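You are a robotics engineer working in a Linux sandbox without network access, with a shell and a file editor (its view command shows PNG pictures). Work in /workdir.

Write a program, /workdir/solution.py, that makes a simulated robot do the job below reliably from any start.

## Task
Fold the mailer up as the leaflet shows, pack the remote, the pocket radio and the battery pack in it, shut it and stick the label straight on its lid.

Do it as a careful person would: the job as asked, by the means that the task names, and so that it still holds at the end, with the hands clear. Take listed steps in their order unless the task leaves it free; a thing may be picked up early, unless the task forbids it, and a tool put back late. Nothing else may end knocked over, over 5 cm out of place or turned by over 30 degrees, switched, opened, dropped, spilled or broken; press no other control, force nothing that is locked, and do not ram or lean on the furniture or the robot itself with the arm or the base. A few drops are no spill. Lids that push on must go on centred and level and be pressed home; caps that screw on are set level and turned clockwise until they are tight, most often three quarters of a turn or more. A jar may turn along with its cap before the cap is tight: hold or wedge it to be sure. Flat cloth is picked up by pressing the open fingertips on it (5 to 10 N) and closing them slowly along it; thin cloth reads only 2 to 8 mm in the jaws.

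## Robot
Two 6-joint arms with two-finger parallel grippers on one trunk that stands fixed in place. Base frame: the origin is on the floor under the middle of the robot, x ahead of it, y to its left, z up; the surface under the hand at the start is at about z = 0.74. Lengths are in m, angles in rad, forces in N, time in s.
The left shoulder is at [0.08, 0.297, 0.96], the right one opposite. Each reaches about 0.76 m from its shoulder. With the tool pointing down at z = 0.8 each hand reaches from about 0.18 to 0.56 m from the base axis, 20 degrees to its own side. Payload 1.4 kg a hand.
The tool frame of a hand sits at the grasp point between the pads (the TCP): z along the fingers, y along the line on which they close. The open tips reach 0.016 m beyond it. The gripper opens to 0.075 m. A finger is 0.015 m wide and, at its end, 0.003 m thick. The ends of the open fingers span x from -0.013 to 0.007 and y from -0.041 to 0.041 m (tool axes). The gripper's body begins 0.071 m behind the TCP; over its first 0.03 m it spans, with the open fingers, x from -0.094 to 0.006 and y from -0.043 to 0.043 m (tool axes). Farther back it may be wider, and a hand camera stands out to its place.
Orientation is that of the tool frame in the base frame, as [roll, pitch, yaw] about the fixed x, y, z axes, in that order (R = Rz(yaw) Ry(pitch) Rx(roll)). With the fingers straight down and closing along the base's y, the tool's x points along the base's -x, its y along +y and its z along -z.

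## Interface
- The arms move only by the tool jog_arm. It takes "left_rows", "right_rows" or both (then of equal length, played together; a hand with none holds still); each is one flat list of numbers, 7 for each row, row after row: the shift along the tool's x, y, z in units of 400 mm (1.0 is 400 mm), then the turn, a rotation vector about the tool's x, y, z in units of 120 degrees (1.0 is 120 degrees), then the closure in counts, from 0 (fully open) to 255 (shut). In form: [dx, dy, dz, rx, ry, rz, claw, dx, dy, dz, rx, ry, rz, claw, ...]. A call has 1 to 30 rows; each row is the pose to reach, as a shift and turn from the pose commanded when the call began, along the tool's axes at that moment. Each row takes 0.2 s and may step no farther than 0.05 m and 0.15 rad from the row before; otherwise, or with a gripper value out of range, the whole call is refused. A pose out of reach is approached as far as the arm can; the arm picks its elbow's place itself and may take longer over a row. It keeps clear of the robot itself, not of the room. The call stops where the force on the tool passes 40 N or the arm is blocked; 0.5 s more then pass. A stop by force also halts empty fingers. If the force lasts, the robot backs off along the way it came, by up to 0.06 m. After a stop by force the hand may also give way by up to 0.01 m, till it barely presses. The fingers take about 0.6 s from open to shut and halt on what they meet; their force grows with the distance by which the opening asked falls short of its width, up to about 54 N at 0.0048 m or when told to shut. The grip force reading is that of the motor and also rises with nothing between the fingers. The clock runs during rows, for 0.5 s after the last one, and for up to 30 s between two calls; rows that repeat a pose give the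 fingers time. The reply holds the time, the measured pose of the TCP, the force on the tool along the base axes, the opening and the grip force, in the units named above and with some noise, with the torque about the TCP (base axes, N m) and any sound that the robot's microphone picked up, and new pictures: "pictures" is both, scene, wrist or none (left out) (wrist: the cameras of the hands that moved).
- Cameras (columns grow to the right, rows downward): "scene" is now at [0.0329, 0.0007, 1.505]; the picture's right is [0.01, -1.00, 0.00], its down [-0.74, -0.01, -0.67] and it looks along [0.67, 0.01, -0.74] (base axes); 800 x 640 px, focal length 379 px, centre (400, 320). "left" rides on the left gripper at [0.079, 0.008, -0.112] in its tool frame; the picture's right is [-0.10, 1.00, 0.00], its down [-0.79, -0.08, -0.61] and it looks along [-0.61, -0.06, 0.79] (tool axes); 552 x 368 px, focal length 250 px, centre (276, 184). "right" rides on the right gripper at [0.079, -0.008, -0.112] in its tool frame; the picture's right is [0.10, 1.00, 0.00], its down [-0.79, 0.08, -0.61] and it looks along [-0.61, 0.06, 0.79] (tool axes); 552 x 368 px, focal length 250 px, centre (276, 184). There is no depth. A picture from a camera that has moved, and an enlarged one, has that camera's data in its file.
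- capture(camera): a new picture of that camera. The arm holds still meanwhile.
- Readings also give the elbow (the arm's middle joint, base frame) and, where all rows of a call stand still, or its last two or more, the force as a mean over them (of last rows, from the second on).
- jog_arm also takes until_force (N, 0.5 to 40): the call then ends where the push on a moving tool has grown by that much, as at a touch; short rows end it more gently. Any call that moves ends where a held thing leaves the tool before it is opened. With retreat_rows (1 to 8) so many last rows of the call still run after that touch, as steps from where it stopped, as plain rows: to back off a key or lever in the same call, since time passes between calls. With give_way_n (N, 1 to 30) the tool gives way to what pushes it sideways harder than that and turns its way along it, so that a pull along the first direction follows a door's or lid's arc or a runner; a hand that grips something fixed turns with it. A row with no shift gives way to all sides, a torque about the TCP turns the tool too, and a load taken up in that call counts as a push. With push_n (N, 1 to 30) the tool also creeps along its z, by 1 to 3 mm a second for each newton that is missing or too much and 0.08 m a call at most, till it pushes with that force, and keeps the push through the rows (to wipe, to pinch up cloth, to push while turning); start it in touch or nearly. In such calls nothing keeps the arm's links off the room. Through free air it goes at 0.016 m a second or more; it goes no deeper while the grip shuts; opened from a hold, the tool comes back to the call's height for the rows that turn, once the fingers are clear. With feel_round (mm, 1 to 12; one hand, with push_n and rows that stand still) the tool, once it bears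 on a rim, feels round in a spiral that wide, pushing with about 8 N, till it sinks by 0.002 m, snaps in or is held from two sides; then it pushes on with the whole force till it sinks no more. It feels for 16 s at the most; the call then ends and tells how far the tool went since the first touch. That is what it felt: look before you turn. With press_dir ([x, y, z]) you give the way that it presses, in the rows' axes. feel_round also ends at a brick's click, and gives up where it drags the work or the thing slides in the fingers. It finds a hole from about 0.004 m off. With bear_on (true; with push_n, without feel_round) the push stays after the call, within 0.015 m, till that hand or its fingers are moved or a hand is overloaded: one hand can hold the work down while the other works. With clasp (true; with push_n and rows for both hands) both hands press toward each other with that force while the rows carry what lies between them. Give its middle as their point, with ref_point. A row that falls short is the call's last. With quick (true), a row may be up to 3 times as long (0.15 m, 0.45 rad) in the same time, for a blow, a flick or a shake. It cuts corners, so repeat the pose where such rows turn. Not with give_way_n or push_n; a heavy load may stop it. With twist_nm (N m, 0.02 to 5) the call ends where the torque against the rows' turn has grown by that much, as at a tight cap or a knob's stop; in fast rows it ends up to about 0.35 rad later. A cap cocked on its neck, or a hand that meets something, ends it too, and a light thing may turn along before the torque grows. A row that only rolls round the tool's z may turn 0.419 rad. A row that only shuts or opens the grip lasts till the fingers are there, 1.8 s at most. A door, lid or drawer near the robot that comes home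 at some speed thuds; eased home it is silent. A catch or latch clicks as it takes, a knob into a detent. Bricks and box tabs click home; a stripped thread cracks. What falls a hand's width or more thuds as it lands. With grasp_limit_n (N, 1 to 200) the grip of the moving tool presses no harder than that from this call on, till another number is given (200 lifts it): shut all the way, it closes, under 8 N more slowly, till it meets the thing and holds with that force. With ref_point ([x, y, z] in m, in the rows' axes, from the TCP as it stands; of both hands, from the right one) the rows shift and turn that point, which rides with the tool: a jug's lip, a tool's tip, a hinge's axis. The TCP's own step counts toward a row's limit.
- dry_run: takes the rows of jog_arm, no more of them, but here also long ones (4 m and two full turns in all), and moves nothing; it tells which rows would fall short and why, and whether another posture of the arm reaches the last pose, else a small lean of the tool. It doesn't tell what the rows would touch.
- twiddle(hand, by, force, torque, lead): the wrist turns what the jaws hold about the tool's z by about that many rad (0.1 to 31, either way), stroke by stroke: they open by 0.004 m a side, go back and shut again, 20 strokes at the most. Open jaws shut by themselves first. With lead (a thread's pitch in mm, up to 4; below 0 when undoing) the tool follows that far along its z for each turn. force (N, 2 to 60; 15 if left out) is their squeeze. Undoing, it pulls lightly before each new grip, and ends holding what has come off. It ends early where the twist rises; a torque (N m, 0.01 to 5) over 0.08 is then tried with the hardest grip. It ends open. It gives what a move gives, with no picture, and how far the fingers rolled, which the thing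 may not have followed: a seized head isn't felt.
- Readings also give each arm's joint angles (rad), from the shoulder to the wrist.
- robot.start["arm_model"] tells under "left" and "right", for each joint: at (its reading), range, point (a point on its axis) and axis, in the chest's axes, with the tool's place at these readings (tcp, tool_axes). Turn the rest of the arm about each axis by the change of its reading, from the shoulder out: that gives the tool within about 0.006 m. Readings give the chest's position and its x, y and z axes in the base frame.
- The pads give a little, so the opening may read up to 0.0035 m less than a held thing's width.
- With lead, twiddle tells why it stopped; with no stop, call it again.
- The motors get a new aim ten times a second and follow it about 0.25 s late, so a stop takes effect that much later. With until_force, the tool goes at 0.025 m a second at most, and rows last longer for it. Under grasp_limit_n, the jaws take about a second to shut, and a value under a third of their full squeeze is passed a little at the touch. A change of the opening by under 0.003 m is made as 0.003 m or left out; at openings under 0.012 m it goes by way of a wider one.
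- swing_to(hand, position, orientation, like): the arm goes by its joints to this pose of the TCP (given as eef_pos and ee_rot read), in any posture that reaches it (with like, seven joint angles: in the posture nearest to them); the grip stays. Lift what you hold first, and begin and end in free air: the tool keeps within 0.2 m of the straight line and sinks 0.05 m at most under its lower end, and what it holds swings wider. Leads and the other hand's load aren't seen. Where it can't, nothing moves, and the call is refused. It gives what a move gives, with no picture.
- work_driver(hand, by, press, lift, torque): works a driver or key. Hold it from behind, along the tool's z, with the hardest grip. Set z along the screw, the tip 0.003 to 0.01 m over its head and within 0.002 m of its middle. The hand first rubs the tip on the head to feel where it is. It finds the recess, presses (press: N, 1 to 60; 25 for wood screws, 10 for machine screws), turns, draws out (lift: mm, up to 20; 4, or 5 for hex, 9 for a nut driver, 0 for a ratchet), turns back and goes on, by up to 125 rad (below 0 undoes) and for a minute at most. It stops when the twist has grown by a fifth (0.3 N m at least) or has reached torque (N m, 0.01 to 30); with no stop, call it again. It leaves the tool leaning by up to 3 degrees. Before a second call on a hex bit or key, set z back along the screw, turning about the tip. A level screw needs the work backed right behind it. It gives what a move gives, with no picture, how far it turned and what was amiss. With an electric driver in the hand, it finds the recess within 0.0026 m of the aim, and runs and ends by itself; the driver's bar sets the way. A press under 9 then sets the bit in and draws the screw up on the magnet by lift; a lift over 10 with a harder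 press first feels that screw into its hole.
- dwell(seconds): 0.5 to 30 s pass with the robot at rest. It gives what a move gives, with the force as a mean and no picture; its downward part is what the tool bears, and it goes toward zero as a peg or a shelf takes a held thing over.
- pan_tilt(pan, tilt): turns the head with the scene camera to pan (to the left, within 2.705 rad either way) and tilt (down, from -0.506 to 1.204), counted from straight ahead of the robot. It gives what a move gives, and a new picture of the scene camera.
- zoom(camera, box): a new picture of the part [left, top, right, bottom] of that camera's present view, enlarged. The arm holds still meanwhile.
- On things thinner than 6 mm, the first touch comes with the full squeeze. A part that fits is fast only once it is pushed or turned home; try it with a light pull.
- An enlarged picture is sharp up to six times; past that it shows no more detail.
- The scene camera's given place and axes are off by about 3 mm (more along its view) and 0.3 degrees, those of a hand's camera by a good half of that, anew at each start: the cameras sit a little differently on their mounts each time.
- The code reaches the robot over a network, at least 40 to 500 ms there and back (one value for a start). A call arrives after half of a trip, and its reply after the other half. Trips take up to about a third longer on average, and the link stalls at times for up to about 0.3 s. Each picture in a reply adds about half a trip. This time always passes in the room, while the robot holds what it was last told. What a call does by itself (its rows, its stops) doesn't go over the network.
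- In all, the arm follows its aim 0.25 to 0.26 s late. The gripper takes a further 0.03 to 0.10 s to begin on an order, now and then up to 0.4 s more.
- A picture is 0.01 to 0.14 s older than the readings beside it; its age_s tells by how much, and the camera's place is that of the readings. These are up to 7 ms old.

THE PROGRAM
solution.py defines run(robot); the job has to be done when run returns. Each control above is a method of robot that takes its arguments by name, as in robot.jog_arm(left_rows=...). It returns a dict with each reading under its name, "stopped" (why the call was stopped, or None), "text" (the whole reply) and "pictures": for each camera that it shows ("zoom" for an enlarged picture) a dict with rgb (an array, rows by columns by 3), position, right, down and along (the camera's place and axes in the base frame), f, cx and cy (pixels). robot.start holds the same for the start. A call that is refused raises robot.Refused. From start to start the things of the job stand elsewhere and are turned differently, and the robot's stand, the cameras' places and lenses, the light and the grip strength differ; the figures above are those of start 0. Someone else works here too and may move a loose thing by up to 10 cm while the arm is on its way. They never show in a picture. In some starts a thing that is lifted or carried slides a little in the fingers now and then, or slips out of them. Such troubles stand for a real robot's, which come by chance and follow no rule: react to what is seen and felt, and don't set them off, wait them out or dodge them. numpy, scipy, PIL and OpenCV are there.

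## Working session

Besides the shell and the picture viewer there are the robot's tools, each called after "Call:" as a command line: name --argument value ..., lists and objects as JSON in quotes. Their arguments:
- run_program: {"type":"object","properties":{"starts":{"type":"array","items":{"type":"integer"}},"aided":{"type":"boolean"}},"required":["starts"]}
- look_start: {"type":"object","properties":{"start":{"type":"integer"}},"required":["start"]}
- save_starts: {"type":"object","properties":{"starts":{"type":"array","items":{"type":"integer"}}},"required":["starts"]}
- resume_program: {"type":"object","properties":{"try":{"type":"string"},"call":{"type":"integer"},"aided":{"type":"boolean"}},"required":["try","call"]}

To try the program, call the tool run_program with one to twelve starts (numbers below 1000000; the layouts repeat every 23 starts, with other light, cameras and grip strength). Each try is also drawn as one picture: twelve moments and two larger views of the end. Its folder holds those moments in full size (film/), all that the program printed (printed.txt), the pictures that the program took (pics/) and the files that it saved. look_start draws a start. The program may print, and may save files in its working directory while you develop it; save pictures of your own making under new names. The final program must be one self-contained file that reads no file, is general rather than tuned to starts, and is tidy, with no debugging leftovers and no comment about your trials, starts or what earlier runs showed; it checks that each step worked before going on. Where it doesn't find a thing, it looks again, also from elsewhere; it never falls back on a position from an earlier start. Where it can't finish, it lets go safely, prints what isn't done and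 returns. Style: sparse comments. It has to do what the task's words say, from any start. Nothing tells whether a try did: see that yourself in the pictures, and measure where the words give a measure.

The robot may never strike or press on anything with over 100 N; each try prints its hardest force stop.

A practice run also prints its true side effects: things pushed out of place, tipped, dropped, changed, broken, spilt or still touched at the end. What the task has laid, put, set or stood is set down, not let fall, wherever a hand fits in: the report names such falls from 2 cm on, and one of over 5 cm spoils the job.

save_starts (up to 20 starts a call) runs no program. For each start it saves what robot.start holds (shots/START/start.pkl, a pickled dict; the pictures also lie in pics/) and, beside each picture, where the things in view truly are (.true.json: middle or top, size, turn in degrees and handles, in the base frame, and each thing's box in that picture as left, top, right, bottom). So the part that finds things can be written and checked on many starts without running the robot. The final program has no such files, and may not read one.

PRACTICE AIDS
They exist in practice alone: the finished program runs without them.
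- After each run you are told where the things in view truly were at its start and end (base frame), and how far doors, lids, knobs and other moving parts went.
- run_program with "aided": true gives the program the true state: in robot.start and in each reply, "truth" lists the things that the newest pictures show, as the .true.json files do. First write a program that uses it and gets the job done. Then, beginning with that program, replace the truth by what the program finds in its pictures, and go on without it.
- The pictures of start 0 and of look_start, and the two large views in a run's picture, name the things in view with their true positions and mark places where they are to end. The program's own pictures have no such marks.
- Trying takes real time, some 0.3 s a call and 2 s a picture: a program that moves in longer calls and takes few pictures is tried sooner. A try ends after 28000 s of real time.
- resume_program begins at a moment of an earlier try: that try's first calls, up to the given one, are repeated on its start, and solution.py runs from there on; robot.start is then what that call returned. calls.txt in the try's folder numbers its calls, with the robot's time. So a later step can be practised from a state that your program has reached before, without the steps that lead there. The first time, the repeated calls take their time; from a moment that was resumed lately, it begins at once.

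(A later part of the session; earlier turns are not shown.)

```bash
cd /workdir && cat src/a_core.py src/b_model.py src/c_robot.py
```

```text
import numpy as np
import cv2
from scipy.optimize import least_squares
from scipy.spatial.transform import Rotation

HANDS = ('left', 'right')
UP = np.array([0.0, 0.0, 1.0])
rad = np.radians


def vec(*a):
    return np.array(a, float)


def sin(degrees):
    return np.sin(rad(degrees))


def cos(degrees):
    return np.cos(rad(degrees))


def unit(v):
    v = np.asarray(v, float)
    return v / np.linalg.norm(v)


def rot(v):
    return cv2.Rodrigues(np.asarray(v, float))[0]


def rotvec(R):
    return Rotation.from_matrix(R).as_rotvec()


def pose(R=np.eye(3), p=(0, 0, 0)):
    T = np.eye(4)
    T[:3, :3], T[:3, 3] = R, p
    return T


def inv(T):
    return pose(T[:3, :3].T, -T[:3, :3].T @ T[:3, 3])


def apply(T, P):
    return np.asarray(P, float) @ T[:3, :3].T + T[:3, 3]


def hinge(point, axis, angle):
    R = rot(np.asarray(axis, float) * angle)
    return pose(R, point - R @ point)


def blend(A, B, t):
    R = rot(rotvec(B[:3, :3] @ A[:3, :3].T) * t) @ A[:3, :3]
    return pose(R, A[:3, 3] + (B[:3, 3] - A[:3, 3]) * t)


def apart(A, B):
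    return np.linalg.norm(A[:3, 3] - B[:3, 3]), np.linalg.norm(rotvec(A[:3, :3].T @ B[:3, :3]))


def near_to(A, B, distance, degrees):
    return max(np.divide(apart(A, B), (distance, rad(degrees)))) < 1


def wrap(a, period=2 * np.pi):
    return (a + period / 2) % period - period / 2


def read_pose(reply, hand):
    return pose(Rotation.from_euler('xyz', reply[hand + '_ee_rot']).as_matrix(), reply[hand + '_eef_pos'])


class Chain:
    """Kinematics of one arm, in the base frame."""
    JOINTS = [0, 1, 3, 4, 5, 6]

    def __init__(self, start, hand):
        m = start['arm_model'][hand]
        chest = pose(np.array(start['chest axes']).T, start['chest position'])
        pick = lambda key: np.array(m[key], float)[self.JOINTS]
        self.at, self.range = pick('at'), pick('range')
        self.point = apply(chest, pick('point'))
        self.axis = np.array([unit(chest[:3, :3] @ a) for a in pick('axis')])
        self.tool = chest @ pose(Rotation.from_matrix(np.array(m['tool_axes']).T).as_matrix(), m['tcp'])

    def links(self, q):
        """How far each link has moved from where it was at the start; q may be a stack of postures."""
        twist = np.zeros((6, 4, 4))
        twist[:, :3, :3] = np.cross(np.eye(3), self.axis[:, None])
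        twist[:, :3, 3] = np.cross(self.point, self.axis)
        d = (q - self.at)[..., None, None]
        T = np.eye(4) + np.sin(d) * twist + (1 - np.cos(d)) * (twist @ twist)
        for k in range(1, 6):
            T[..., k, :, :] = T[..., k - 1, :, :] @ T[..., k, :, :]
        return T

    def frames(self, q):
        T = self.links(q)
        points = (T[..., :3, :3] @ self.point[..., None])[..., 0] + T[..., :3, 3]
        return T[..., 5, :, :] @ self.tool, points, (T[..., :3, :3] @ self.axis[..., None])[..., 0]

    def solve(self, goal, q, margin=0.0, offset=0.0):
        lo, hi = self.range[:, 0] + margin + offset, self.range[:, 1] - margin + offset
        shape, goal = goal.shape[:-2], goal.reshape(-1, 4, 4)
        q = np.clip(np.broadcast_to(q, shape + (6,)), lo, hi).reshape(-1, 6)
        miss, open_ = np.zeros(len(q)), np.arange(len(q))
        for _ in range(30):
            T, points, axes = self.frames(q[open_])
            e = np.c_[goal[open_, :3, 3] - T[:, :3, 3], 0.2 * rotvec(goal[open_, :3, :3] @ T[:, :3, :3].transpose(0, 2, 1))]
            miss[open_] = np.linalg.norm(e, axis=1)
            J = np.concatenate([np.cross(axes, T[:, None, :3, 3] - points), 0.2 * axes], 2)
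            step = np.linalg.solve(J @ J.transpose(0, 2, 1) + 2e-5 * np.eye(6), J @ e[..., None])[..., 0]
            q[open_] = np.clip(q[open_] + step * 0.4 / np.maximum(np.abs(step).max(1, keepdims=True), 0.4), lo, hi)
            open_ = open_[miss[open_] > 1e-4]
            if not len(open_):
                break
        return q.reshape(shape + (6,)), miss.reshape(shape)


# ---------------------------------------------------------------- the mailer
CARD = 0.003


def mirrored(half):
    return half + [(-x, y) for x, y in half[::-1]]


def make_panels():
    """name: (parent, point on the crease, axis, outline), in the flat blank's frame (lid toward +y)."""
    notch = [(10.2 * np.cos(a), -129.3 + 10.2 * np.sin(a)) for a in rad([75, 45, 20, 0])]
    round_ = [(65.5 + 22 * np.cos(a), 291 + 22 * np.sin(a)) for a in rad([0, 22, 45, 68, 90])]
    ear = [(100, 67.5), (157, 67.5), (160.4, 71), (160.4, 110.8), (134, 124.8), (100, 127.2)]
    wing = [(92.3, 131.4), (104.7, 134), (117.8, 142), (130, 155), (140, 170), (148, 184.5), (148, 227), (92.3, 246.7)]
    table = {
        'base': (None, (0, 0), (1, 0), mirrored([(103.2, -64), (103.2, 64)])),
        'front': ('base', (0, -64), (-1, 0), mirrored(notch + [(100, -129.3), (100, -64)])),
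        'back': ('base', (0, 64), (1, 0), mirrored([(100, 64), (100, 129.2)])),
        'lid': ('back', (0, 129.2), (1, 0), mirrored([(92.3, 129.2), (92.3, 253.3)])),
        'flap': ('lid', (0, 253.3), (1, 0), mirrored([(87.5, 253.3)] + round_))}
    for side, s in (('L', -1), ('R', 1)):
        for name, parent, x, outline in (
                ('fear', 'front', 100, [(x, -y) for x, y in ear[::-1]]),
                ('bear', 'back', 100, ear),
                ('wing', 'lid', 92.3, wing),
                ('outer', 'base', 103.2, [(103.2, -65.5), (168.2, -65.5), (168.2, 65.5), (103.2, 65.5)]),
                ('top', 'outer' + side, 168.2, [(168.2, -61.5), (175, -61.4), (175, 61.4), (168.2, 61.5)]),
                ('inner', 'top' + side, 175, [(175, -61.4), (238.6, -58.5), (238.6, 58.5), (175, 61.4)])):
            table[name + side] = (parent, (s * x, 0), (0, -s), [(s * a, b) for a, b in outline[::s]])
    return {n: (p, vec(*c, 500 * CARD) / 1000, vec(*a, 0), np.array(o) / 1000) for n, (p, c, a, o) in table.items()}


PANELS = make_panels()


def panel_frames(B, angles):
    F = {}
    for name, (parent, point, axis, _) in PANELS.items():
        F[name] = B if parent is None else F[parent] @ hinge(point, axis, rad(angles.get(name, 0.0)))
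    return F


def inside(poly, P):
    a, b = poly, np.roll(poly, -1, 0)
    x, y = P[:, :1], P[:, 1:2]
    with np.errstate(divide='ignore', invalid='ignore'):
        cross = ((a[:, 1] > y) != (b[:, 1] > y)) & (x < a[:, 0] + (y - a[:, 1]) * (b[:, 0] - a[:, 0]) / (b[:, 1] - a[:, 1]))
    return cross.sum(1) % 2 == 1


def make_rims(step=0.005):
    """Per panel: points along its outline, their outward normals, and whether the rim is a cut edge."""
    rims = {}
    for name, (_, _, _, poly) in PANELS.items():
        P, N = [], []
        for a, b in zip(poly, np.roll(poly, -1, 0)):
            n = max(1, int(np.linalg.norm(b - a) / step))
            P += [a + (b - a) * (i + 0.5) / n for i in range(n)]
            N += [unit([b[1] - a[1], a[0] - b[0]])] * n
        P, N = np.array(P), np.array(N)
        cut = ~np.any([inside(o[3], P + 0.001 * N) for o in PANELS.values()], 0)
        rims[name] = (np.c_[P, np.zeros(len(P))], np.c_[N, np.zeros(len(P))], cut)
    return rims


RIMS = make_rims()


class View:
    """A picture and its camera."""

    def __init__(self, pic, T=None):
        self.rgb, self.f, self.c = pic['rgb'], pic['f'], vec(pic['cx'] - 0.5, pic['cy'] - 0.5)
        R = Rotation.from_matrix(np.array([pic['right'], pic['down'], pic['along']]).T).as_matrix()
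        self.T = pose(R, pic['position']) if T is None else T
        self.h, self.w = self.rgb.shape[:2]

    def project(self, P, T=None):
        Q = apply(inv(self.T if T is None else T), P)
        return Q[..., :2] / np.maximum(Q[..., 2:], 0.01) * self.f + self.c

    def on_plane(self, uv, z):
        uv = np.asarray(uv, float)
        d = np.concatenate([(uv - self.c) / self.f, np.ones(uv.shape[:-1] + (1,))], -1) @ self.T[:3, :3].T
        return self.T[:3, 3] + d * (z - self.T[2, 3]) / d[..., 2:]

    def sample(self, image, uv):
        uv = uv.astype(np.float32)
        return cv2.remap(image, uv[..., 0], uv[..., 1], cv2.INTER_LINEAR, borderMode=cv2.BORDER_REPLICATE)


def panel_blocks(B, angles, skip=()):
    """Thin blocks that cover the panels; a wing takes two."""
    blocks = []
    for name, T in panel_frames(B, angles).items():
        if name in skip:
            continue
        outline = PANELS[name][3]
        wing = name.startswith('wing')
        for part in (outline[abs(outline[:, 0]) < 0.12], outline[outline[:, 1] > 0.16]) if wing else [outline]:
            blocks.append((T @ pose(p=(*(part.max(0) + part.min(0)) / 2, CARD / 2)), vec(*np.ptp(part, axis=0) / 2, CARD / 2)))
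    return blocks


# ---------------------------------------------------------------- the robot
TABLE = 0.74
TIP = 0.016
OPEN, SHUT = 0, 255
STIFFNESS = vec(80, 80, 80, 15, 10, 10)
LAG = vec(2.8, 6.0, 5.0, 2.6, 3.6, 3.8) / 1000


class Trouble(Exception):
    pass


def claw_for(gap):
    return float(np.clip(255 * (1 - gap / 0.075), 0, 255))


def gap_for(claw):
    return 0.075 * (1 - claw / SHUT)


def tool_at(tip, along, x_hint):
    """Tool pose with the shut fingertips at tip, the fingers along `along` and the camera toward x_hint."""
    z = unit(along)
    x = unit(x_hint - z * (z @ x_hint))
    return pose(np.array([x, np.cross(z, x), z]).T, tip - TIP * z)


def heading(azimuth, tilt):
    """Unit vector that leans from straight down by tilt toward azimuth (degrees)."""
    a, t = rad(azimuth), rad(tilt)
    return vec(np.sin(t) * np.cos(a), np.sin(t) * np.sin(a), -np.cos(t))


def shifted(T, d):
    return pose(T[:3, :3], T[:3, 3] + d)


def touching(T, normal):
    """Back a pose off a face, so that a corner of the shut fingertips is on it rather than their middle."""
    return shifted(T, -normal * (abs(normal @ T[:3, :2]) @ vec(0.0065, 0.0025)))


def hand_hulls(gap):
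    """Convex pieces of the gripper, in the tool frame."""
    def slabs(*cuts):
        return np.array([(x, y, z) for z, xs, ys in cuts for x in xs for y in ys]) / 1000
    h, out = 500 * gap, []
    for s in (-1, 1):
        cuts = [(15, (-6, 6.5), (s * h, s * (h + 2.5))), (-15, (-35, 7), (s * h, s * (h + 8))),
                (-58, (-78, 7), (s * (h + 3), s * (h + 27))), (-76, (-94, 7), (s * (h + 3), s * (h + 27)))]
        out += [slabs(*cuts[:2]), slabs(*cuts[1:])]
    return out + [slabs((-68, (-94, 7), (-45, 45)), (-98, (-94, 7), (-45, 45))),
                  slabs((-98, (-92, -15), (-29, 29)), (-160, (-73, -15), (-29, 29))),
                  slabs((-117, (-15, 75), (-12, 12)), (-127, (-15, 75), (-12, 12))),
                  slabs((-104, (72, 100), (-20, 20)), (-136, (72, 100), (-20, 20)))]


# Balls that cover an arm stretched ahead: link, x, z, radius (mm).
STRETCHED = vec(0, 0, np.pi / 2, 0, np.pi / 2, 0)
ARM_BALLS = np.array([(2, 80, 1224, 55), (2, 135, 1275, 40), (2, 190, 1284, 36), (2, 245, 1284, 36), (2, 295, 1284, 38),
                      (2, 338, 1277, 47), (3, 366, 1313, 35), (3, 399, 1345, 42), (4, 408, 1284, 36), (5, 445, 1284, 32)])


FINGER_BALLS = [(x, y, z, r, room) for xs, y, z, r, room in (
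    ((-3, 3.5), 1.5, 12, 3.5, -99), ((-13, 3), 2.5, 2, 4, -99), ((-26, -12, 2.5), 4, -12, 5, -3), ((-39, -20, 0), 7, -28, 7.5, 0),
    ((-55, -30, -4), 12, -47, 11, 4), ((-76, -42, -6), 15, -66, 13, 8)) for x in xs]
BODY_BALLS = ([(x, y, -83, 16, 8) for x in (-80, -55, -31, -7) for y in (-31, 31)] + [(-44, 0, -120, 30, 8)]
              + [(x, 0, -120, r, 8) for x, r in ((5, 13), (30, 12), (55, 12), (86, 22))])
# The clearance that each ball should have while the fingertips work.
ROOM = np.array([12] * len(ARM_BALLS) + [b[4] for b in BODY_BALLS + 2 * FINGER_BALLS]) / 1000


def hand_balls(gap):
    fingers = [(x, s * (500 * gap + y), z, r) for s in (-1, 1) for x, y, z, r, _ in FINGER_BALLS]
    return np.array([b[:4] for b in BODY_BALLS] + fingers) / 1000


def balls_at(T, points, radius):
    return np.c_[apply(T, points), np.broadcast_to(radius, len(points))]


def gap_to_balls(A, B):
    """For each ball of A, the gap to the nearest ball of B."""
    B = B.reshape(-1, 4)
    d = (A[..., :3] ** 2).sum(-1)[..., None] + (B[:, :3] ** 2).sum(1) - 2 * A[..., :3] @ B[:, :3].T
    return (np.sqrt(np.maximum(d, 0)) - B[:, 3]).min(-1) - A[..., 3]


def gap_to_blocks(A, blocks):
    """For each ball, the gap to the nearest block; a block is (pose, half sizes)."""
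    gap = np.full(A.shape[:-1], np.inf)
    for T, half in blocks:
        d = abs((A[..., :3] - T[:3, 3]) @ T[:3, :3]) - half
        gap = np.minimum(gap, np.sqrt((np.maximum(d, 0) ** 2).sum(-1)) + np.minimum(d.max(-1), 0))
    return gap - A[..., 3]


# The table and the robot's own stand.
FIXED = [(pose(p=middle), vec(1, 1, 1)) for middle in ((0.5, 0, TABLE - 1), (0.175 - 1, 0, 0.872 - 1))]


class Arm:
    """One arm, with a model of how its true pose differs from its readings."""

    def __init__(self, start, hand):
        self.hand, self.side = hand, 1 if hand == 'left' else -1
        self.chain = Chain(start, hand)
        self.error = np.zeros(12)
        self.q = self.chain.at
        self.order = read_pose(start, hand)
        self.lead = np.zeros(6)
        self.claw = claw_for(start[hand + '_finger_gap'])
        self.mount = inv(self.order) @ View(start['pictures'][hand]).T
        self.camera, self.sights, self.fingertips, self.table = self.mount, [], [], None
        self.load, self.trim = np.zeros((0, 4)), np.zeros(3)
        self.read(start)
        self.aim_q = self.q

    def read(self, reply):
        seed = np.array(reply[self.hand + '_joint angles'])[Chain.JOINTS]
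        self.q = self.chain.solve(read_pose(reply, self.hand), seed, -0.1)[0]
        self.gap, self.force = reply[self.hand + '_finger_gap'], np.array(reply[self.hand + '_wrist_force'])

    def stand(self, e):
        return pose(rot(e[:3]), e[3:6] + self.chain.point[0] - rot(e[:3]) @ self.chain.point[0])

    def true(self, q, e=None):
        e = self.error if e is None else e
        return self.stand(e) @ self.chain.frames(q + e[6:12])[0]

    def joints_for(self, T, seed, margin=0.02):
        off = self.error[6:12]
        q, miss = self.chain.solve(inv(self.stand(self.error)) @ T, seed + off, margin, off)
        return q - off, miss

    def jacobian(self, q, point):
        _, points, axes = self.chain.frames(q + self.error[6:])
        return np.cross(axes, point - points).T

    def pressing(self, T, force, point=None):
        """The aim with which the soft joints hold the tool at T while it exerts this force."""
        q = self.joints_for(T, self.aim_q)[0]
        give = self.jacobian(q, apply(T, [0, 0, TIP]) if point is None else point).T @ force / STIFFNESS
        # An aim too far from the hand would count as a blocked arm.
        give /= max(1, *np.divide(apart(self.true(q), self.true(q + give)), (0.105, 0.32)))
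        return self.true(np.clip(q + give, self.chain.range[:, 0] + 0.025, self.chain.range[:, 1] - 0.025))

    def trimmed(self, T, force):
        """The same, with as much of the trim as is in reach."""
        aims = np.array([shifted(self.pressing(T, force), share * self.trim) for share in (1, 0.7, 0.4, 0)])
        q, miss = self.joints_for(aims, self.aim_q)
        return aims[np.argmax((miss < 0.001) & (q[:, 2] > 0.3) | [False, False, False, True])]

    def balls(self, q, gap):
        """Middles and radii of balls that cover the arm and hand."""
        home, hand = self.chain.links(STRETCHED), np.vstack([hand_balls(gap), self.load])
        P = np.vstack([[apply(inv(home[k]), vec(x, 300 * self.side, z) / 1000) for k, x, z, _ in ARM_BALLS], apply(self.chain.tool, hand[:, :3])])
        T = (self.stand(self.error) @ self.chain.links(q + self.error[6:]))[..., np.r_[ARM_BALLS[:, 0], [5] * len(hand)], :3, :]
        out = np.empty(T.shape[:-2] + (4,))
        out[..., :3], out[..., 3] = np.einsum('...ij,...j', T, np.c_[P, np.ones(len(P))]), np.r_[ARM_BALLS[:, 3] / 1000, hand[:, 3]]
        return out

    def slack(self, q):
        """How far the nearest joint is from its limit; a nearly straight elbow counts as a limit."""
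        return np.minimum(q - self.chain.range[:, 0] - [0, 0, 0.35, 0, 0, 0], self.chain.range[:, 1] - q).min(-1)

    @property
    def now(self):
        return self.true(self.q)

    @property
    def aim(self):
        return self.true(self.aim_q)

    @property
    def tip(self):
        return apply(self.now, [0, 0, TIP])

    def calibrate(self):
        """Fit the error model, and the camera's place on the hand, to the camera poses seen so far."""
        spread = np.r_[[0.015] * 3, [0.015] * 3, 0.008, 0.008, 0.008, 0.08, 0.008, 0.08]

        def misfit(x):
            camera = self.mount @ pose(rot(x[12:15]), x[15:])
            out = [x[:12] / spread, x[12:15] / 0.003, x[15:] / 0.002]
            for point, ray in self.fingertips:
                seen = apply(inv(camera), point)
                out.append((seen[:2] / seen[2] - ray) / 0.002)
            for q, T, W in self.sights:
                D = inv(T) @ self.true(q, x) @ camera
                out.append(W @ np.r_[rotvec(D[:3, :3]), D[:3, 3]])
            return np.concatenate(out)
        fit = least_squares(misfit, np.r_[self.error, np.zeros(6)], loss='soft_l1', f_scale=2.0)
        self.error = fit.x[:12]
        self.camera = self.mount @ pose(rot(fit.x[12:15]), fit.x[15:])
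        return fit.fun[18 + 2 * len(self.fingertips):].reshape(-1, 6)


class Robot:
    def __init__(self, robot):
        self.robot, self.calls = robot, 0
        self.left, self.right = (Arm(robot.start, h) for h in HANDS)
        self.arms = (self.left, self.right)
        self.head_fix, self.table = np.eye(4), None
        self.head = View(robot.start['pictures']['scene'])
        self.clicks, self.moved, self.aims = 0, (), {}

    def call(self, name, **args):
        self.calls += 1
        self.reply = getattr(self.robot, name)(**args)
        self.odd(name)
        self.clicks += sum(line.count('click') for line in self.reply['text'].split('\n') if line.startswith('heard'))
        if 'left_eef_pos' in self.reply:
            for arm in self.arms:
                arm.read(self.reply)
        return self.reply

    def odd(self, name):
        lines = [l for l in self.reply['text'].split('\n') if l and not l.startswith(('clock', 'left_', 'right_', 'chest', 'head pan', 'left joints', 'right joints', 'stops so far', 'taken', 'hardest press')) and 'cx and cy' not in l]
        if lines:
            print('  !', self.calls, name, lines)

    def swing(self, arm, q):
        P = arm.chain.frames(q)[0]
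        self.call('swing_to', hand=arm.hand, position=P[:3, 3].tolist(), orientation=Rotation.from_matrix(P[:3, :3]).as_euler('xyz').tolist(),
                  like=np.insert(q, 2, 0).tolist())
        arm.aim_q, arm.order, arm.lead = q, P, np.zeros(6)

    def turn_head(self, target):
        d = target - self.head.T[:3, 3]
        tilt = min(1.2, np.arctan2(-d[2], np.hypot(d[0], d[1])))
        self.head = View(self.call('pan_tilt', pan=float(np.arctan2(d[1], d[0])), tilt=float(tilt))['pictures']['scene'])
        return self.head

    def overview(self, points=None, margin=0.1):
        """A picture of the head camera, enlarged round the given points."""
        if points is None:
            view = View(self.call('capture', camera='scene')['pictures']['scene'])
        else:
            uv = self.head.project(points, self.head_fix @ self.head.T)
            middle, size = (uv.max(0) + uv.min(0)) / 2, np.ptp(uv, axis=0) * (1 + 2 * margin)
            half = np.clip(max(size[0] / 10, size[1] / 8), 13.4, 79) * vec(5, 4)
            middle = np.clip(middle, half, vec(self.head.w, self.head.h) - half)
            view = View(self.call('zoom', camera='scene', box=[int(round(b)) for b in np.r_[middle - half, middle + half]])['pictures']['zoom'])
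        view.T, view.table = self.head_fix @ self.head.T, self.table
        return view

    def hand_view(self, arm, reply=None):
        reply = reply or self.call('capture', camera=arm.hand)
        view = View(reply['pictures'][arm.hand], arm.now @ arm.camera)
        view.table = arm.table
        return view

    def play(self, plans, pictures='none', heed_slips=False, **options):
        """Run rows given per arm as lists of (joint angles, claw)."""
        count, self.moved = max(len(p) for p in plans.values()), tuple(a.hand for a in plans)
        size = -(-count // -(-count // 30))
        for first in range(0, count, size):
            args = {}
            for arm, plan in plans.items():
                rows, origin = [], inv(arm.order)
                for i in range(first, min(count, first + size)):
                    q, arm.claw = plan[min(i, len(plan) - 1)]
                    arm.lead = np.clip(arm.lead + (q - arm.aim_q) / 0.004, -1, 1)
                    arm.aim_q, arm.order = q, arm.chain.frames(q + LAG * arm.lead)[0]
                    D = origin @ arm.order
                    rows += [*(D[:3, 3] / 0.4), *(rotvec(D[:3, :3]) / rad(120)), arm.claw]
                args[arm.hand + '_rows'] = [float(r) for r in rows]
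            reply = self.call('jog_arm', pictures=pictures if first + size >= count else 'none', **args, **options)
            if reply['stopped']:
                aims = {a: [(a.aim_q, a.claw)] for a in self.arms}
                for arm in self.arms:
                    arm.aim_q, arm.order, arm.lead = arm.q, arm.chain.frames(arm.q)[0], np.zeros(6)
                if 'held thing left' not in reply['stopped']:
                    self.aims = {a.hand: aim for a, aim in aims.items() if a not in plans}
                    raise Trouble('a hand met something')
                if heed_slips:
                    return reply
                row = first + int(reply['stopped'].split()[3])
                rest = {a: p[min(row, len(p) - 1):] for a, p in plans.items()}
                self.glide({**aims, **{a: p[:1] for a, p in rest.items()}})
                return self.play(rest, pictures, **options)
            short = [a for a in plans if a.hand + ' hand out of reach' in reply['text']]
            for arm in short:
                self.swing(arm, arm.q)
            if short:
                break
        return reply

    def move(self, ways, speed=0.15, rest=0, **options):
        """Move along straight pieces. ways: per arm a list of poses, or of (pose, claw); the lists run in step."""
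        ways = {a: [w if isinstance(w, tuple) else (w, None) for w in (way if isinstance(way, list) else [way])]
                for a, way in ways.items()}
        plans = {a: [(a.aim_q, a.claw)] for a in ways}
        for k in range(max(len(w) for w in ways.values())):
            legs, n = {}, 1
            for arm, way in ways.items():
                q, claw = plans[arm][-1]
                here = arm.true(q)
                goal, new = way[k] if k < len(way) else (here, None)
                d, a = apart(here, goal)
                n = max(n, int(np.ceil(max(d / (0.2 * speed), a / min(0.11, 1.3 * speed)) - 1e-6)))
                legs[arm] = here, goal, claw, claw if new is None else new
            for arm, (here, goal, claw, new) in legs.items():
                for i in range(1, n + 1):
                    q, miss = arm.joints_for(blend(here, goal, i / n), plans[arm][-1][0])
                    self.note_miss(arm, miss, k)
                    plans[arm].append((q, claw + (new - claw) * i / n))
        return self.play({a: p[1:] + [p[-1]] * rest for a, p in plans.items()}, **options)

    def note_miss(self, arm, miss, k):
        if miss > 0.008:
            raise Trouble(f'a pose is out of the {arm.hand} arm\'s reach ({k}, {miss:.3f})')

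    def glide(self, routes, **options):
        """Move by the joints. routes: per arm a list of (posture, claw)."""
        plans = {}
        for arm, route in routes.items():
            plan = [(arm.aim_q, arm.claw)]
            for goal, claw in route:
                n = max(1, int(abs(claw - plan[-1][1]) / 80))
                while True:
                    Q = np.linspace(plan[-1][0], goal, n + 1)
                    T = arm.true(Q)
                    worst = max(max(np.divide(apart(A, B), (0.04, 0.12))) for A, B in zip(T, T[1:]))
                    if worst <= 1:
                        break
                    n = max(n + 1, int(n * worst))
                plan += list(zip(Q, np.linspace(plan[-1][1], claw, n + 1)))[1:]
            plans[arm] = plan[1:]
        return self.play(plans, **options)

    def travel(self, goals, **options):
        """Move by the joints, through free air."""
        routes = {}
        for arm, goal in goals.items():
            goal, claw = goal if isinstance(goal, tuple) else (goal, arm.claw)
            q, miss = arm.joints_for(goal, arm.chain.at)
            self.note_miss(arm, miss, -1)
            routes[arm] = [(q, claw)]
        return self.glide(routes, **options)

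    def wait(self, seconds):
        self.call('dwell', seconds=seconds)

    def grip(self, claws, **options):
        return self.play({a: [(a.aim_q, c)] for a, c in claws.items()}, **options)

    def steer(self, goals, gain=0.8, others=None, **options):
        """Move hands to their (pose, force); what the fingertips then lack is added to their next aims. The gain may be a matrix."""
        self.move({**{a: a.trimmed(T, force) for a, (T, force) in goals.items()}, **(others or {})}, **options)
        for arm, (T, _) in goals.items():
            arm.trim = np.clip(arm.trim + np.dot(gain, apply(T, [0, 0, TIP]) - arm.tip), -0.025, 0.025)

    def settle(self, goals, within=0.001, tries=3):
        """Trim the aim until the hands are at their goals."""
        for _ in range(tries):
            ways = {}
            for arm, goal in goals.items():
                e = apply(goal, [0, 0, TIP]) - arm.tip
                if np.linalg.norm(e) > within:
                    ways[arm] = shifted(arm.aim, 0.7 * e * min(1, 0.01 / np.linalg.norm(e)))
            if not ways:
                return
            self.move(ways)
```

```bash
cd /workdir && cat src/e_survey.py src/f_plan.py src/f_slide.py
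```

```text
# ---------------------------------------------------------------- getting ready
FEEDER = vec(0.12, 0.118, 0.075)


def rest_pose(arm):
    return tool_at(vec(0.2, arm.side * (0.47 if arm.side > 0 else 0.42), 0.98), -UP, vec(-1, -0.8 * arm.side, 0))


def corners(B, angles):
    F = panel_frames(B, angles)
    return np.vstack([apply(F[n], np.c_[p[3], np.zeros(len(p[3]))]) for n, p in PANELS.items()])


def azimuth_from(arm, point):
    d = point - arm.chain.point[0]
    return np.degrees(np.arctan2(d[1], d[0]))


class Job:
    def __init__(self, robot):
        self.bot = Robot(robot)
        self.left, self.right = self.bot.arms
        self.B, self.angles, self.locked, self.holder = None, dict.fromkeys(FOLDS, 0.0), set(), None
        self.things, self.places, self.stations, self.tries = {}, {}, {}, 0

    def at(self, x, y, z):
        """A point given in mm in the mailer's frame."""
        return apply(self.B, vec(x, y, z) / 1000)

    def way(self, *d):
        """A vector given along the mailer's axes."""
        return self.B[:3, :3] @ vec(*d)

    def on(self, panel, x, y, z, **angles):
        """Where a point of the flat blank is now, or at the given angles; in mm in the mailer's frame."""
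        return apply(panel_frames(np.eye(4), {**self.angles, **angles})[panel], vec(x, y, z) / 1000) * 1000

    def normal(self, panel, **angles):
        return panel_frames(self.B, {**self.angles, **angles})[panel][:3, 2]

    def half_width(self, s):
        return 105 if self.angles.get('outer' + 'LR'[s > 0], 0) > 30 else 238

    def tool(self, tip, azimuth, tilt, roll=0.0):
        """Tool pose in the mailer's frame; at roll 0 the camera trails under the hand, at 90 it is on its left."""
        T = tool_at(vec(*tip) / 1000, heading(azimuth, tilt), heading(azimuth, tilt - 90))
        return self.B @ T @ pose(rot([0, 0, rad(roll)]))

    def tip_of(self, arm):
        return apply(inv(self.B), arm.tip) * 1000

    def park(self, *arms):
        self.bot.travel({a: rest_pose(a) for a in arms or self.bot.arms})

    def survey(self):
        """Find the blank, and level the head camera on it."""
        bot = self.bot
        self.park()
        for target in (vec(0.44, 0, TABLE), vec(0.44, 0.25, TABLE), vec(0.44, -0.25, TABLE)):
            view = bot.turn_head(target)
            view.table = bot.table = table_tint([view])
            B = find_blank(view, robot_mask(view, bot.arms))
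            if B is None:
                continue
            view = bot.overview(corners(B, {}))
            mask = robot_mask(view, bot.arms, 15)
            T, _, share = camera_from_blank(view, B, mask, (40, 25, 15, 8, 4, 3), (0.1, 0.1))
            if share > 0.6:
                seen = view.T @ inv(T) @ B
                self.B = flat_pose(*view.on_plane(view.project(seen[:3, 3]), TABLE)[:2], yaw_of(seen))
                bot.head_fix = self.B @ inv(seen)
                print('blank', self.B[:3, 3], np.degrees(yaw_of(self.B)), 'fix', seen[:3, 3] - self.B[:3, 3], np.degrees(rotvec(bot.head_fix[:3, :3])), share)
                return
        raise Trouble('the flat mailer was not found')

    def sight(self, arm, view, reaches, doubt):
        T, cov, share = camera_from_blank(view, self.B, robot_mask(view, self.bot.arms, 8), reaches, doubt)
        if share > 0.75:
            cov = cov + np.diag([0.002 ** 2] * 3 + [0.0005 ** 2] * 3)
            return arm.q, T, np.linalg.cholesky(np.linalg.inv(cov)).T

    def learn_arm(self, arm):
        """Look at the blank from several postures and fit the arm's errors."""
        bot, views, arm.sights = self.bot, [], []
        middle = apply(self.B, [0, 0.05, 0]) * 0.5 + vec(0.4, 0, TABLE) * 0.5
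        for dx, dy, z, tilt, swing, roll in ((-0.04, 0.10, 0.95, 0, 0, 0), (0.02, 0.02, 0.90, 15, 15, 50), (0.03, -0.06, 0.87, 30, 0, 85),
                                             (-0.08, -0.04, 0.85, 10, -25, 30), (-0.09, 0.08, 0.86, 10, -30, -40),
                                             (0.0, 0.05, 0.85, 25, 10, -85), (0.06, 0.11, 0.88, 20, -20, -45), (-0.02, 0.0, 0.92, 12, 20, 0)):
            tip = vec(middle[0] + dx, middle[1] + arm.side * dy, z)
            azimuth = azimuth_from(arm, tip)
            reach = np.linalg.norm((tip - arm.chain.point[0])[:2])
            out = heading(azimuth, 90)
            along = rot(out * rad(swing * arm.side)) @ heading(azimuth, max(tilt, 250 * (reach - 0.44)))
            T = tool_at(tip, along, -out) @ pose(rot([0, 0, rad(roll * arm.side)]))
            T = arm.true(arm.joints_for(T, arm.chain.at, 0.08)[0])
            view = bot.hand_view(arm, bot.travel({arm: (T, OPEN)}, pictures='wrist'))
            views.append(view)
            sight = self.sight(arm, view, (36, 28, 20, 12, 8, 5, 3) if len(arm.sights) < 2 else (12, 8, 5, 3), (0.2, 0.03))
            if sight:
                arm.sights.append(sight)
                arm.calibrate()
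        arm.fingertips, arm.table = find_fingertips(arm, views), table_tint(views)
        misfit = arm.calibrate()
        print(arm.hand, len(arm.sights), len(arm.fingertips), 'rms', misfit.std(), 'base', arm.error[:6] * 1e3, np.degrees(arm.error[6:]), 'cam', (inv(arm.mount) @ arm.camera)[:3, 3] * 1e3)
        if len(arm.sights) < 4:
            raise Trouble(f'the {arm.hand} hand camera did not see the mailer')

    def measure_room(self):
        """The table's edges, the wall at its right end, and the leaflet."""
        view = self.bot.overview()
        self.low, self.high = find_table(view, robot_mask(view, self.bot.arms))
        self.things['wall'] = pose(p=(0.5, self.low[1] - 1.01, 1)), vec(1, 1, 1)
        self.things['leaflet'] = find_leaflet(view) or (pose(p=(1.78, 0, 1)), vec(1, 1, 1))

    def get_ready(self):
        self.survey()
        self.measure_room()
        for name in ('label', *PACKING):
            self.search(name)
        for arm in self.bot.arms:
            B = self.B
            self.learn_arm(arm)
            self.park(arm)
            self.look()
            if not near_to(B, self.B, 0.004, 1.2):
                raise Trouble('the mailer has moved')
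            self.B = B

    def note(self, name, F):
        """Keep a thing's place, and the block that the hands must avoid."""
        if name == 'label':
            F = F @ pose(rot([0, 0, np.pi * (F[0, 1] < 0)]))
            self.things['feeder'] = F @ pose(p=(0, 0.027, -FEEDER[2] / 2)), FEEDER / 2
        else:
            self.things[name] = F @ pose(p=SIZES[name] * UP / 2), SIZES[name] / 2
        self.places[name] = F
        return F

    def spot(self, view, name, near=None, z=None):
        """Find a thing in a picture: anywhere on the table, or near a place."""
        low, high = self.low, np.minimum(self.high, [0.85, 1])
        if near is not None:
            low, high = np.maximum(low, near[:2] - 0.17), np.minimum(high, near[:2] + 0.17)
        shun = [self.things[n] for n in ('leaflet', 'feeder')[:1 + (name != 'label')] if n in self.things and self.things[n][1][0] < 0.5]
        z = z or TABLE + FEEDER[2] * (name == 'label')
        return find_thing(view, robot_mask(view, self.bot.arms, 6), name, low, high, shun, z)

    def free_view(self):
        for arm in self.bot.arms:
            if arm is not self.holder and apart(arm.now, rest_pose(arm))[0] > 0.05:
                go(self, arm, rest_pose(arm))

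    def search(self, name):
        """Look for a thing from above; failing that with the hands away, and then by a hand camera."""
        bot, arm = self.bot, self.right if name == 'label' else self.left
        middle = vec(0.48, 0.3 * arm.side, TABLE)

        def views():
            half = middle + block_corners(vec(0.5, 0.7, 0))
            yield bot.overview(half, 0)
            self.free_view()
            yield bot.overview(half, 0)
            yield bot.overview()
            for dy in (0, 0.15, -0.15):
                go(self, arm, pointing(arm, middle + vec(-0.14, dy, 0.22)), OPEN)
                yield bot.hand_view(arm)
        for view in views():
            F = self.spot(view, name)
            audit_thing(self, view, name, F)
            if F is not None:
                return self.note(name, F)
        raise Trouble(f'the {name} was not found')

    def belief(self, expected):
        """The state that the mailer should have, and its spread."""
        doubts = {n: 6 if abs(a) > 8 or n in ('lid', 'wingL', 'wingR') else 2 for n, a in self.angles.items()}
        doubts.update({n: 0.5 for n in self.locked})
        doubts.update({n: np.clip(abs(a - self.angles[n]) / 3, 14, 20) for n, a in expected.items()})
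        angles = {**self.angles, **expected}
        return np.r_[self.B[:2, 3], yaw_of(self.B), rad([angles[n] for n in FOLDS])], np.r_[0.02, 0.02, 0.1, rad([doubts[n] for n in FOLDS])]

    def look(self, failed=None, **expected):
        """Fit the mailer anew. The folds named have just been worked on and should be near the angles given, or else near those in `failed`."""
        bot, outcomes = self.bot, [expected, {**expected, **failed}] if failed else [expected]
        beliefs = [self.belief(angles) for angles in outcomes]
        self.angles.update(outcomes[-1])
        for attempt, (margin, reach, turns) in enumerate(((0.1, 0.03, 1), (0.15, 0.06, 5), (0.45, 0.13, 12))):
            if attempt:
                self.free_view()
            view = bot.overview(np.vstack([corners(self.B, {**self.angles, **angles}) for angles in outcomes]), margin)
            tracker, wider = Tracker(view, robot_mask(view, bot.arms, 4), self.at(0, 0, 40)), np.r_[2, 2, 2, [1.4] * len(FOLDS)] ** attempt
            fits = [tracker.fit(prior, spread * wider, reach, 0.05 * np.arange(-turns, turns + 1)) for prior, spread in beliefs]
            _, x, doubt, share = max(fits, key=lambda fit: fit[0])
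            doubt = dict(zip(['x', 'y', 'yaw'] + FOLDS, doubt))
            clear = max(doubt['x'], doubt['y']) < 0.0015 and all(doubt[n] < rad(4) for n in expected if n[:3] not in ('top', 'inn', 'fla') and (n, expected[n]) != ('lid', 90))
            audit(self, view, *beliefs[0], x, expected, share, clear, attempt)
            if share > (0.72, 0.65, 0.55)[attempt] and (clear or attempt):
                self.B, self.angles = flat_pose(*x[:3]), dict(zip(FOLDS, np.degrees(x[3:])))
                return
        raise Trouble('the mailer is not seen as it should be')


# ---------------------------------------------------------------- finding room for the hands
def other(job, arm):
    return job.right if arm is job.left else job.left


def blocks(job, angles=None, skip=()):
    return FIXED + [block for name, block in job.things.items() if name not in skip] + panel_blocks(job.B, {**job.angles, **(angles or {})}, skip)


def choose(job, arm, stroke, ranges, states=None, gap=0.0, avoid=None, name='', skip=(), least=-0.03):
    """The arguments of `stroke`, out of all in `ranges`, whose poses are in reach and have most room.

    The first value of each range is the one liked best. `states` gives the panels' angles at each pose."""
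    index = np.array(list(np.ndindex(*map(len, ranges))))
    options = [[r[i] for r, i in zip(ranges, row)] for row in index]
    q, miss = arm.joints_for(np.array([stroke(*o) for o in options]), arm.chain.at)
    slack = arm.slack(q).min(1)
    ok = np.flatnonzero((miss.max(1) < 0.001) & (slack > 0.03))
    if not len(ok):
        raise Trouble(f'the {arm.hand} arm cannot reach {name}')
    balls = arm.balls(q[ok], gap)
    room = np.min([(gap_to_blocks(balls[:, k], blocks(job, state, skip)) - ROOM).min(1)
                   for k, state in enumerate(states or [None] * q.shape[1])], 0)
    if avoid is not None:
        room = np.minimum(room, [gap_to_balls(b, avoid).min() - 0.012 for b in balls])
    score = np.minimum(room, 0) * 3 + np.minimum(room, 0.012) + 0.02 * np.minimum(slack[ok], 0.3) - 0.0007 * index[ok].sum(1)
    best = score.argmax()
    explain(job, name, arm, options[ok[best]], room[best], slack[ok[best]], balls[best], states, skip, avoid)
    if room[best] < least:
        raise Trouble(f'the {arm.hand} hand has no room at {name}')
    return options[ok[best]], balls[best]


def go(job, arm, T, claw=None, **options):
    """Take a hand to a pose by a way that is clear of everything."""
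    goal, miss = arm.joints_for(T, arm.chain.at)
    job.bot.note_miss(arm, miss, -1)
    claw = arm.claw if claw is None else claw
    near, beside = blocks(job), other(job, arm)
    beside = beside.balls(beside.q, beside.gap)
    gaps = [gap_for(arm.claw), gap_for(claw)]

    def clearance(balls):
        return np.minimum(gap_to_blocks(balls, near), gap_to_balls(balls, beside))
    ends = np.array([arm.aim_q, goal])
    at_ends = [arm.balls(q, g) for q, g in zip(ends, gaps)]
    at_ends = [(b[:, :3], clearance(b)) for b in at_ends]

    def judge(vias):
        route = np.concatenate([np.broadcast_to(ends[0], (len(vias), 1, 6)), vias, np.broadcast_to(goal, (len(vias), 1, 6))], 1)
        Q = np.concatenate([np.linspace(route[:, k], route[:, k + 1], n, axis=1)[:, 1:] for k, n in enumerate((8, 17, 8))], 1)
        lack = 0
        for part, gap in [(slice(0, 16), gaps[0]), (slice(7, None), gaps[1])] if gaps[0] != gaps[1] else [(slice(None), gaps[0])]:
            balls = arm.balls(Q[:, part], gap)
            P = balls[..., :3]
            wanted = np.minimum(0.022, np.minimum(*[c - 0.002 + 0.15 * np.linalg.norm(P - p, axis=-1) for p, c in at_ends]))
            stride = np.linalg.norm(np.gradient(P, axis=1), axis=-1)
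            lack = np.maximum(lack, (wanted + np.maximum(stride / 2 - 0.012, 0) - clearance(balls)).max((1, 2)))
        return lack, abs(np.diff(route, axis=1)).max(2).sum(1)
    raised = [arm.joints_for(np.array([shifted(arm.true(q), h * UP) for q in ends]), ends, 0.1)[0] for h in (0.03, 0.06, 0.1, 0.16)]
    vias = np.array([np.linspace(*ends, 6)[[1, 4]]] + raised + [[a[0], b[1]] for a in raised for b in raised])
    dice = np.random.default_rng(0)
    for spread in (0.3, 0.2, 0.3, 0.12, 0.2, 0.08, 0.05, 0):
        lack, length = judge(vias)
        order = np.argsort(lack + 0.002 * length)
        if lack[order[0]] < 0.002 or not spread:
            break
        best = vias[order[:4]]
        vias = np.concatenate([best, np.repeat(best, 20, 0) + dice.normal(0, spread, (80, 2, 6)) * [0.6, 0.6, 0.8, 1, 1, 1]])
        vias = np.clip(vias, arm.chain.range[:, 0] + 0.05, arm.chain.range[:, 1] - 0.05)
    if lack[order[0]] > 0.003:
        print('  go', arm.hand, 'lack %.0f' % (lack[order[0]] * 1e3), 'ends', [round(c.min() * 1e3) for _, c in at_ends])
    if lack[order[0]] > 0.02:
        raise Trouble(f'the {arm.hand} hand found no clear way')
    a, b = vias[order[0]]
    arm.trim = np.zeros(3)
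    reply = job.bot.glide({arm: [(a, arm.claw), ((a + b) / 2, claw), (b, claw), (goal, claw)]}, **options)
    if apart(arm.now, T)[0] > 0.025:
        raise Trouble(f'the {arm.hand} hand did not arrive')
    return reply


def go_laden(job, arm, T, load, **options):
    """The same with a thing in the fingers, given as balls in the tool frame."""
    arm.load = load
    try:
        return go(job, arm, T, **options)
    finally:
        arm.load = load[:0]


def go_both(job, goals):
    """Take the hands to their (pose, claw), the one first whose goal is free."""
    def room(arm):
        T, claw = goals[arm]
        beside = other(job, arm)
        return gap_to_balls(arm.balls(arm.joints_for(T, arm.chain.at)[0], gap_for(claw)), beside.balls(beside.q, beside.gap)).min()
    order = sorted(goals, key=room, reverse=True)
    if room(order[0]) < 0.01:
        go(job, other(job, order[0]), rest_pose(other(job, order[0])))
    for arm in order:
        go(job, arm, *goals[arm])


# ---------------------------------------------------------------- laying the blank straight
def station(job, y, margin=0.1):
    """The mailer's pose square before the robot, its middle at least `margin` from the table's edge."""
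    return flat_pose(max(0.39, job.low[0] + margin), y, -np.pi / 2)


def outline_gap(B, obstacles, points=FLAT[0][::4]):
    """For points on the blank's outline, the gap to the nearest obstacle."""
    P = apply(B, points) + 0.004 * UP
    return gap_to_blocks(np.c_[P, np.zeros(len(P))], obstacles)


def work_place(job):
    """Where the blank is folded: as far left as the feeder asks, and short of the leaflet."""
    places = [station(job, y, 0.145) for y in np.linspace(0, 0.2, 21)]
    B = next((B for B in places if outline_gap(B, [job.things['feeder']]).min() > 0.045), places[-1])
    nearer = np.clip(0.03 - outline_gap(B, [job.things['leaflet']]).min(), 0, min(0.008, B[0, 3] - job.low[0] - 0.145))
    return shifted(B, vec(-nearer, 0, 0))


def slide_route(job, goal):
    """Poses of the blank from here to the goal that keep clear of what must stay in place."""
    obstacles = FIXED[1:] + [job.things[n] for n in ('feeder', 'leaflet', 'wall')]
    turn = wrap(yaw_of(goal) - yaw_of(job.B))
    n = int(max(abs(turn) / rad(8), apart(job.B, goal)[0] / 0.03)) + 2
    straight, yaws = np.linspace(job.B[:2, 3], goal[:2, 3], n + 1), yaw_of(job.B) + np.linspace(0, turn, n + 1)

    def poses(x):
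        return [flat_pose(*p, yaw) for p, yaw in zip(straight + np.pad(x.reshape(-1, 2), ((1, 1), (0, 0))), yaws)]

    def misfit(x):
        lack = [np.linalg.norm(np.maximum(0.025 - outline_gap(B, obstacles), 0)) for B in poses(x)[1:-1]]
        return np.r_[lack, 0.5 * np.diff(np.pad(x.reshape(-1, 2), ((1, 1), (0, 0))), axis=0).ravel()]
    return poses(least_squares(misfit, np.zeros(2 * n - 2), max_nfev=15).x)


def pointing(arm, tip):
    """A pose that points down at the tip, leaning as the arm's reach asks."""
    azimuth, reach = azimuth_from(arm, tip), np.linalg.norm((tip - arm.chain.point[0])[:2])
    tilt = max(0.0, 250 * (reach - 0.43))
    return tool_at(tip, heading(azimuth, tilt), heading(azimuth, tilt - 90))


def inner_points(angles):
    """Points well inside the blank's outline, on the panels that lie flat."""
    grid = np.stack(np.meshgrid(np.arange(-0.22, 0.23, 0.02), np.arange(-0.1, 0.3, 0.02)), -1).reshape(-1, 2)
    grid = grid[np.any([inside(PANELS[name][3], grid) for name, T in panel_frames(np.eye(4), angles).items() if T[2, 2] > cos(8)], 0)]
    grid = np.c_[grid, np.zeros(len(grid))]
    return grid[np.linalg.norm(grid[:, None] - FLAT[0], axis=2).min(1) > 0.024]


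def slide_grips(job, route):
    """Two points of the blank by which the hands can take it farthest along the route, and how far."""
    grid = inner_points(job.angles)
    P = np.array([apply(B, grid) for B in route])
    free = gap_to_blocks(np.concatenate([P + 0.07 * UP, np.full(P.shape[:2] + (1,), 0.075)], 2), [job.things['feeder']]) > 0
    reach = [np.linalg.norm((P - a.chain.point[0])[..., :2], axis=2) for a in job.bot.arms]
    good = [free & (r < 0.52) & (P[..., 0] > max(0.29, job.low[0] + 0.025)) & (a.side * P[..., 1] > -0.06) for a, r in zip(job.bot.arms, reach)]
    steps = np.cumprod(good[0][:, :, None] & good[1][:, None] & (P[:, :, None, 1] - P[:, None, :, 1] > 0.17), 0).sum(0)
    span = np.minimum(np.linalg.norm(grid[:, None] - grid, axis=2), 0.34)
    i, j = np.unravel_index(np.argmax(steps + 10 * span - 10 * (reach[0].max(0)[:, None] + reach[1].max(0)).clip(0.86)), steps.shape)
    if steps[i, j] < 2:
        raise Trouble('the hands cannot slide the mailer')
    return dict(zip(job.bot.arms, grid[[i, j]] + CARD * UP)), route[:steps[i, j]]


def slide_blank(job, goal):
    """Both hands press lightly on the blank and take it to the goal, stroke by stroke."""
    bot = job.bot

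    def press(arm, tip, force, along=vec(0, 0, 0)):
        return arm.pressing(pointing(arm, tip), force * (0.5 * along - UP))
    for _ in range(12):
        if near_to(job.B, goal, 0.012, 3.5):
            return
        grips, route = slide_grips(job, slide_route(job, goal)[:7])
        print('slide', {a.hand: g for a, g in grips.items()}, len(route), route[-1][:2, 3], np.degrees(yaw_of(route[-1])))
        ways = {a: np.array([apply(B, g) for B in route]) for a, g in grips.items()}
        # The card creeps under the fingertips, so they go a little farther than it is to.
        ways = {a: np.vstack([P, P[-1] + (P[-1] - P[-2]) * min(1, 0.006 / (np.linalg.norm(P[-1] - P[-2]) + 1e-6))]) for a, P in ways.items()}
        go_both(job, {a: (pointing(a, P[0] + 0.025 * UP), SHUT) for a, P in ways.items()})
        bot.move({a: [press(a, P[0] + 0.005 * UP, 0), press(a, P[0], 6)] for a, P in ways.items()}, speed=0.08)
        for a in ways: say(job, a, 'down')
        bot.move({a: [press(a, p, 6, d / (np.linalg.norm(d) + 0.001)) for p, d in zip(P, np.diff(P, axis=0, prepend=[2 * P[0] - P[1]]))]
                  for a, P in ways.items()}, speed=0.08)
        for a in ways: say(job, a, f'slid lag {(ways[a][-1] - a.tip) * 1e3}')
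        bot.move({a: [press(a, a.tip, 1), pointing(a, a.tip + 0.03 * UP)] for a in ways})
        job.B = blend(job.B, route[-1], 0.9)
        job.look()
    raise Trouble('the mailer could not be laid straight')
```

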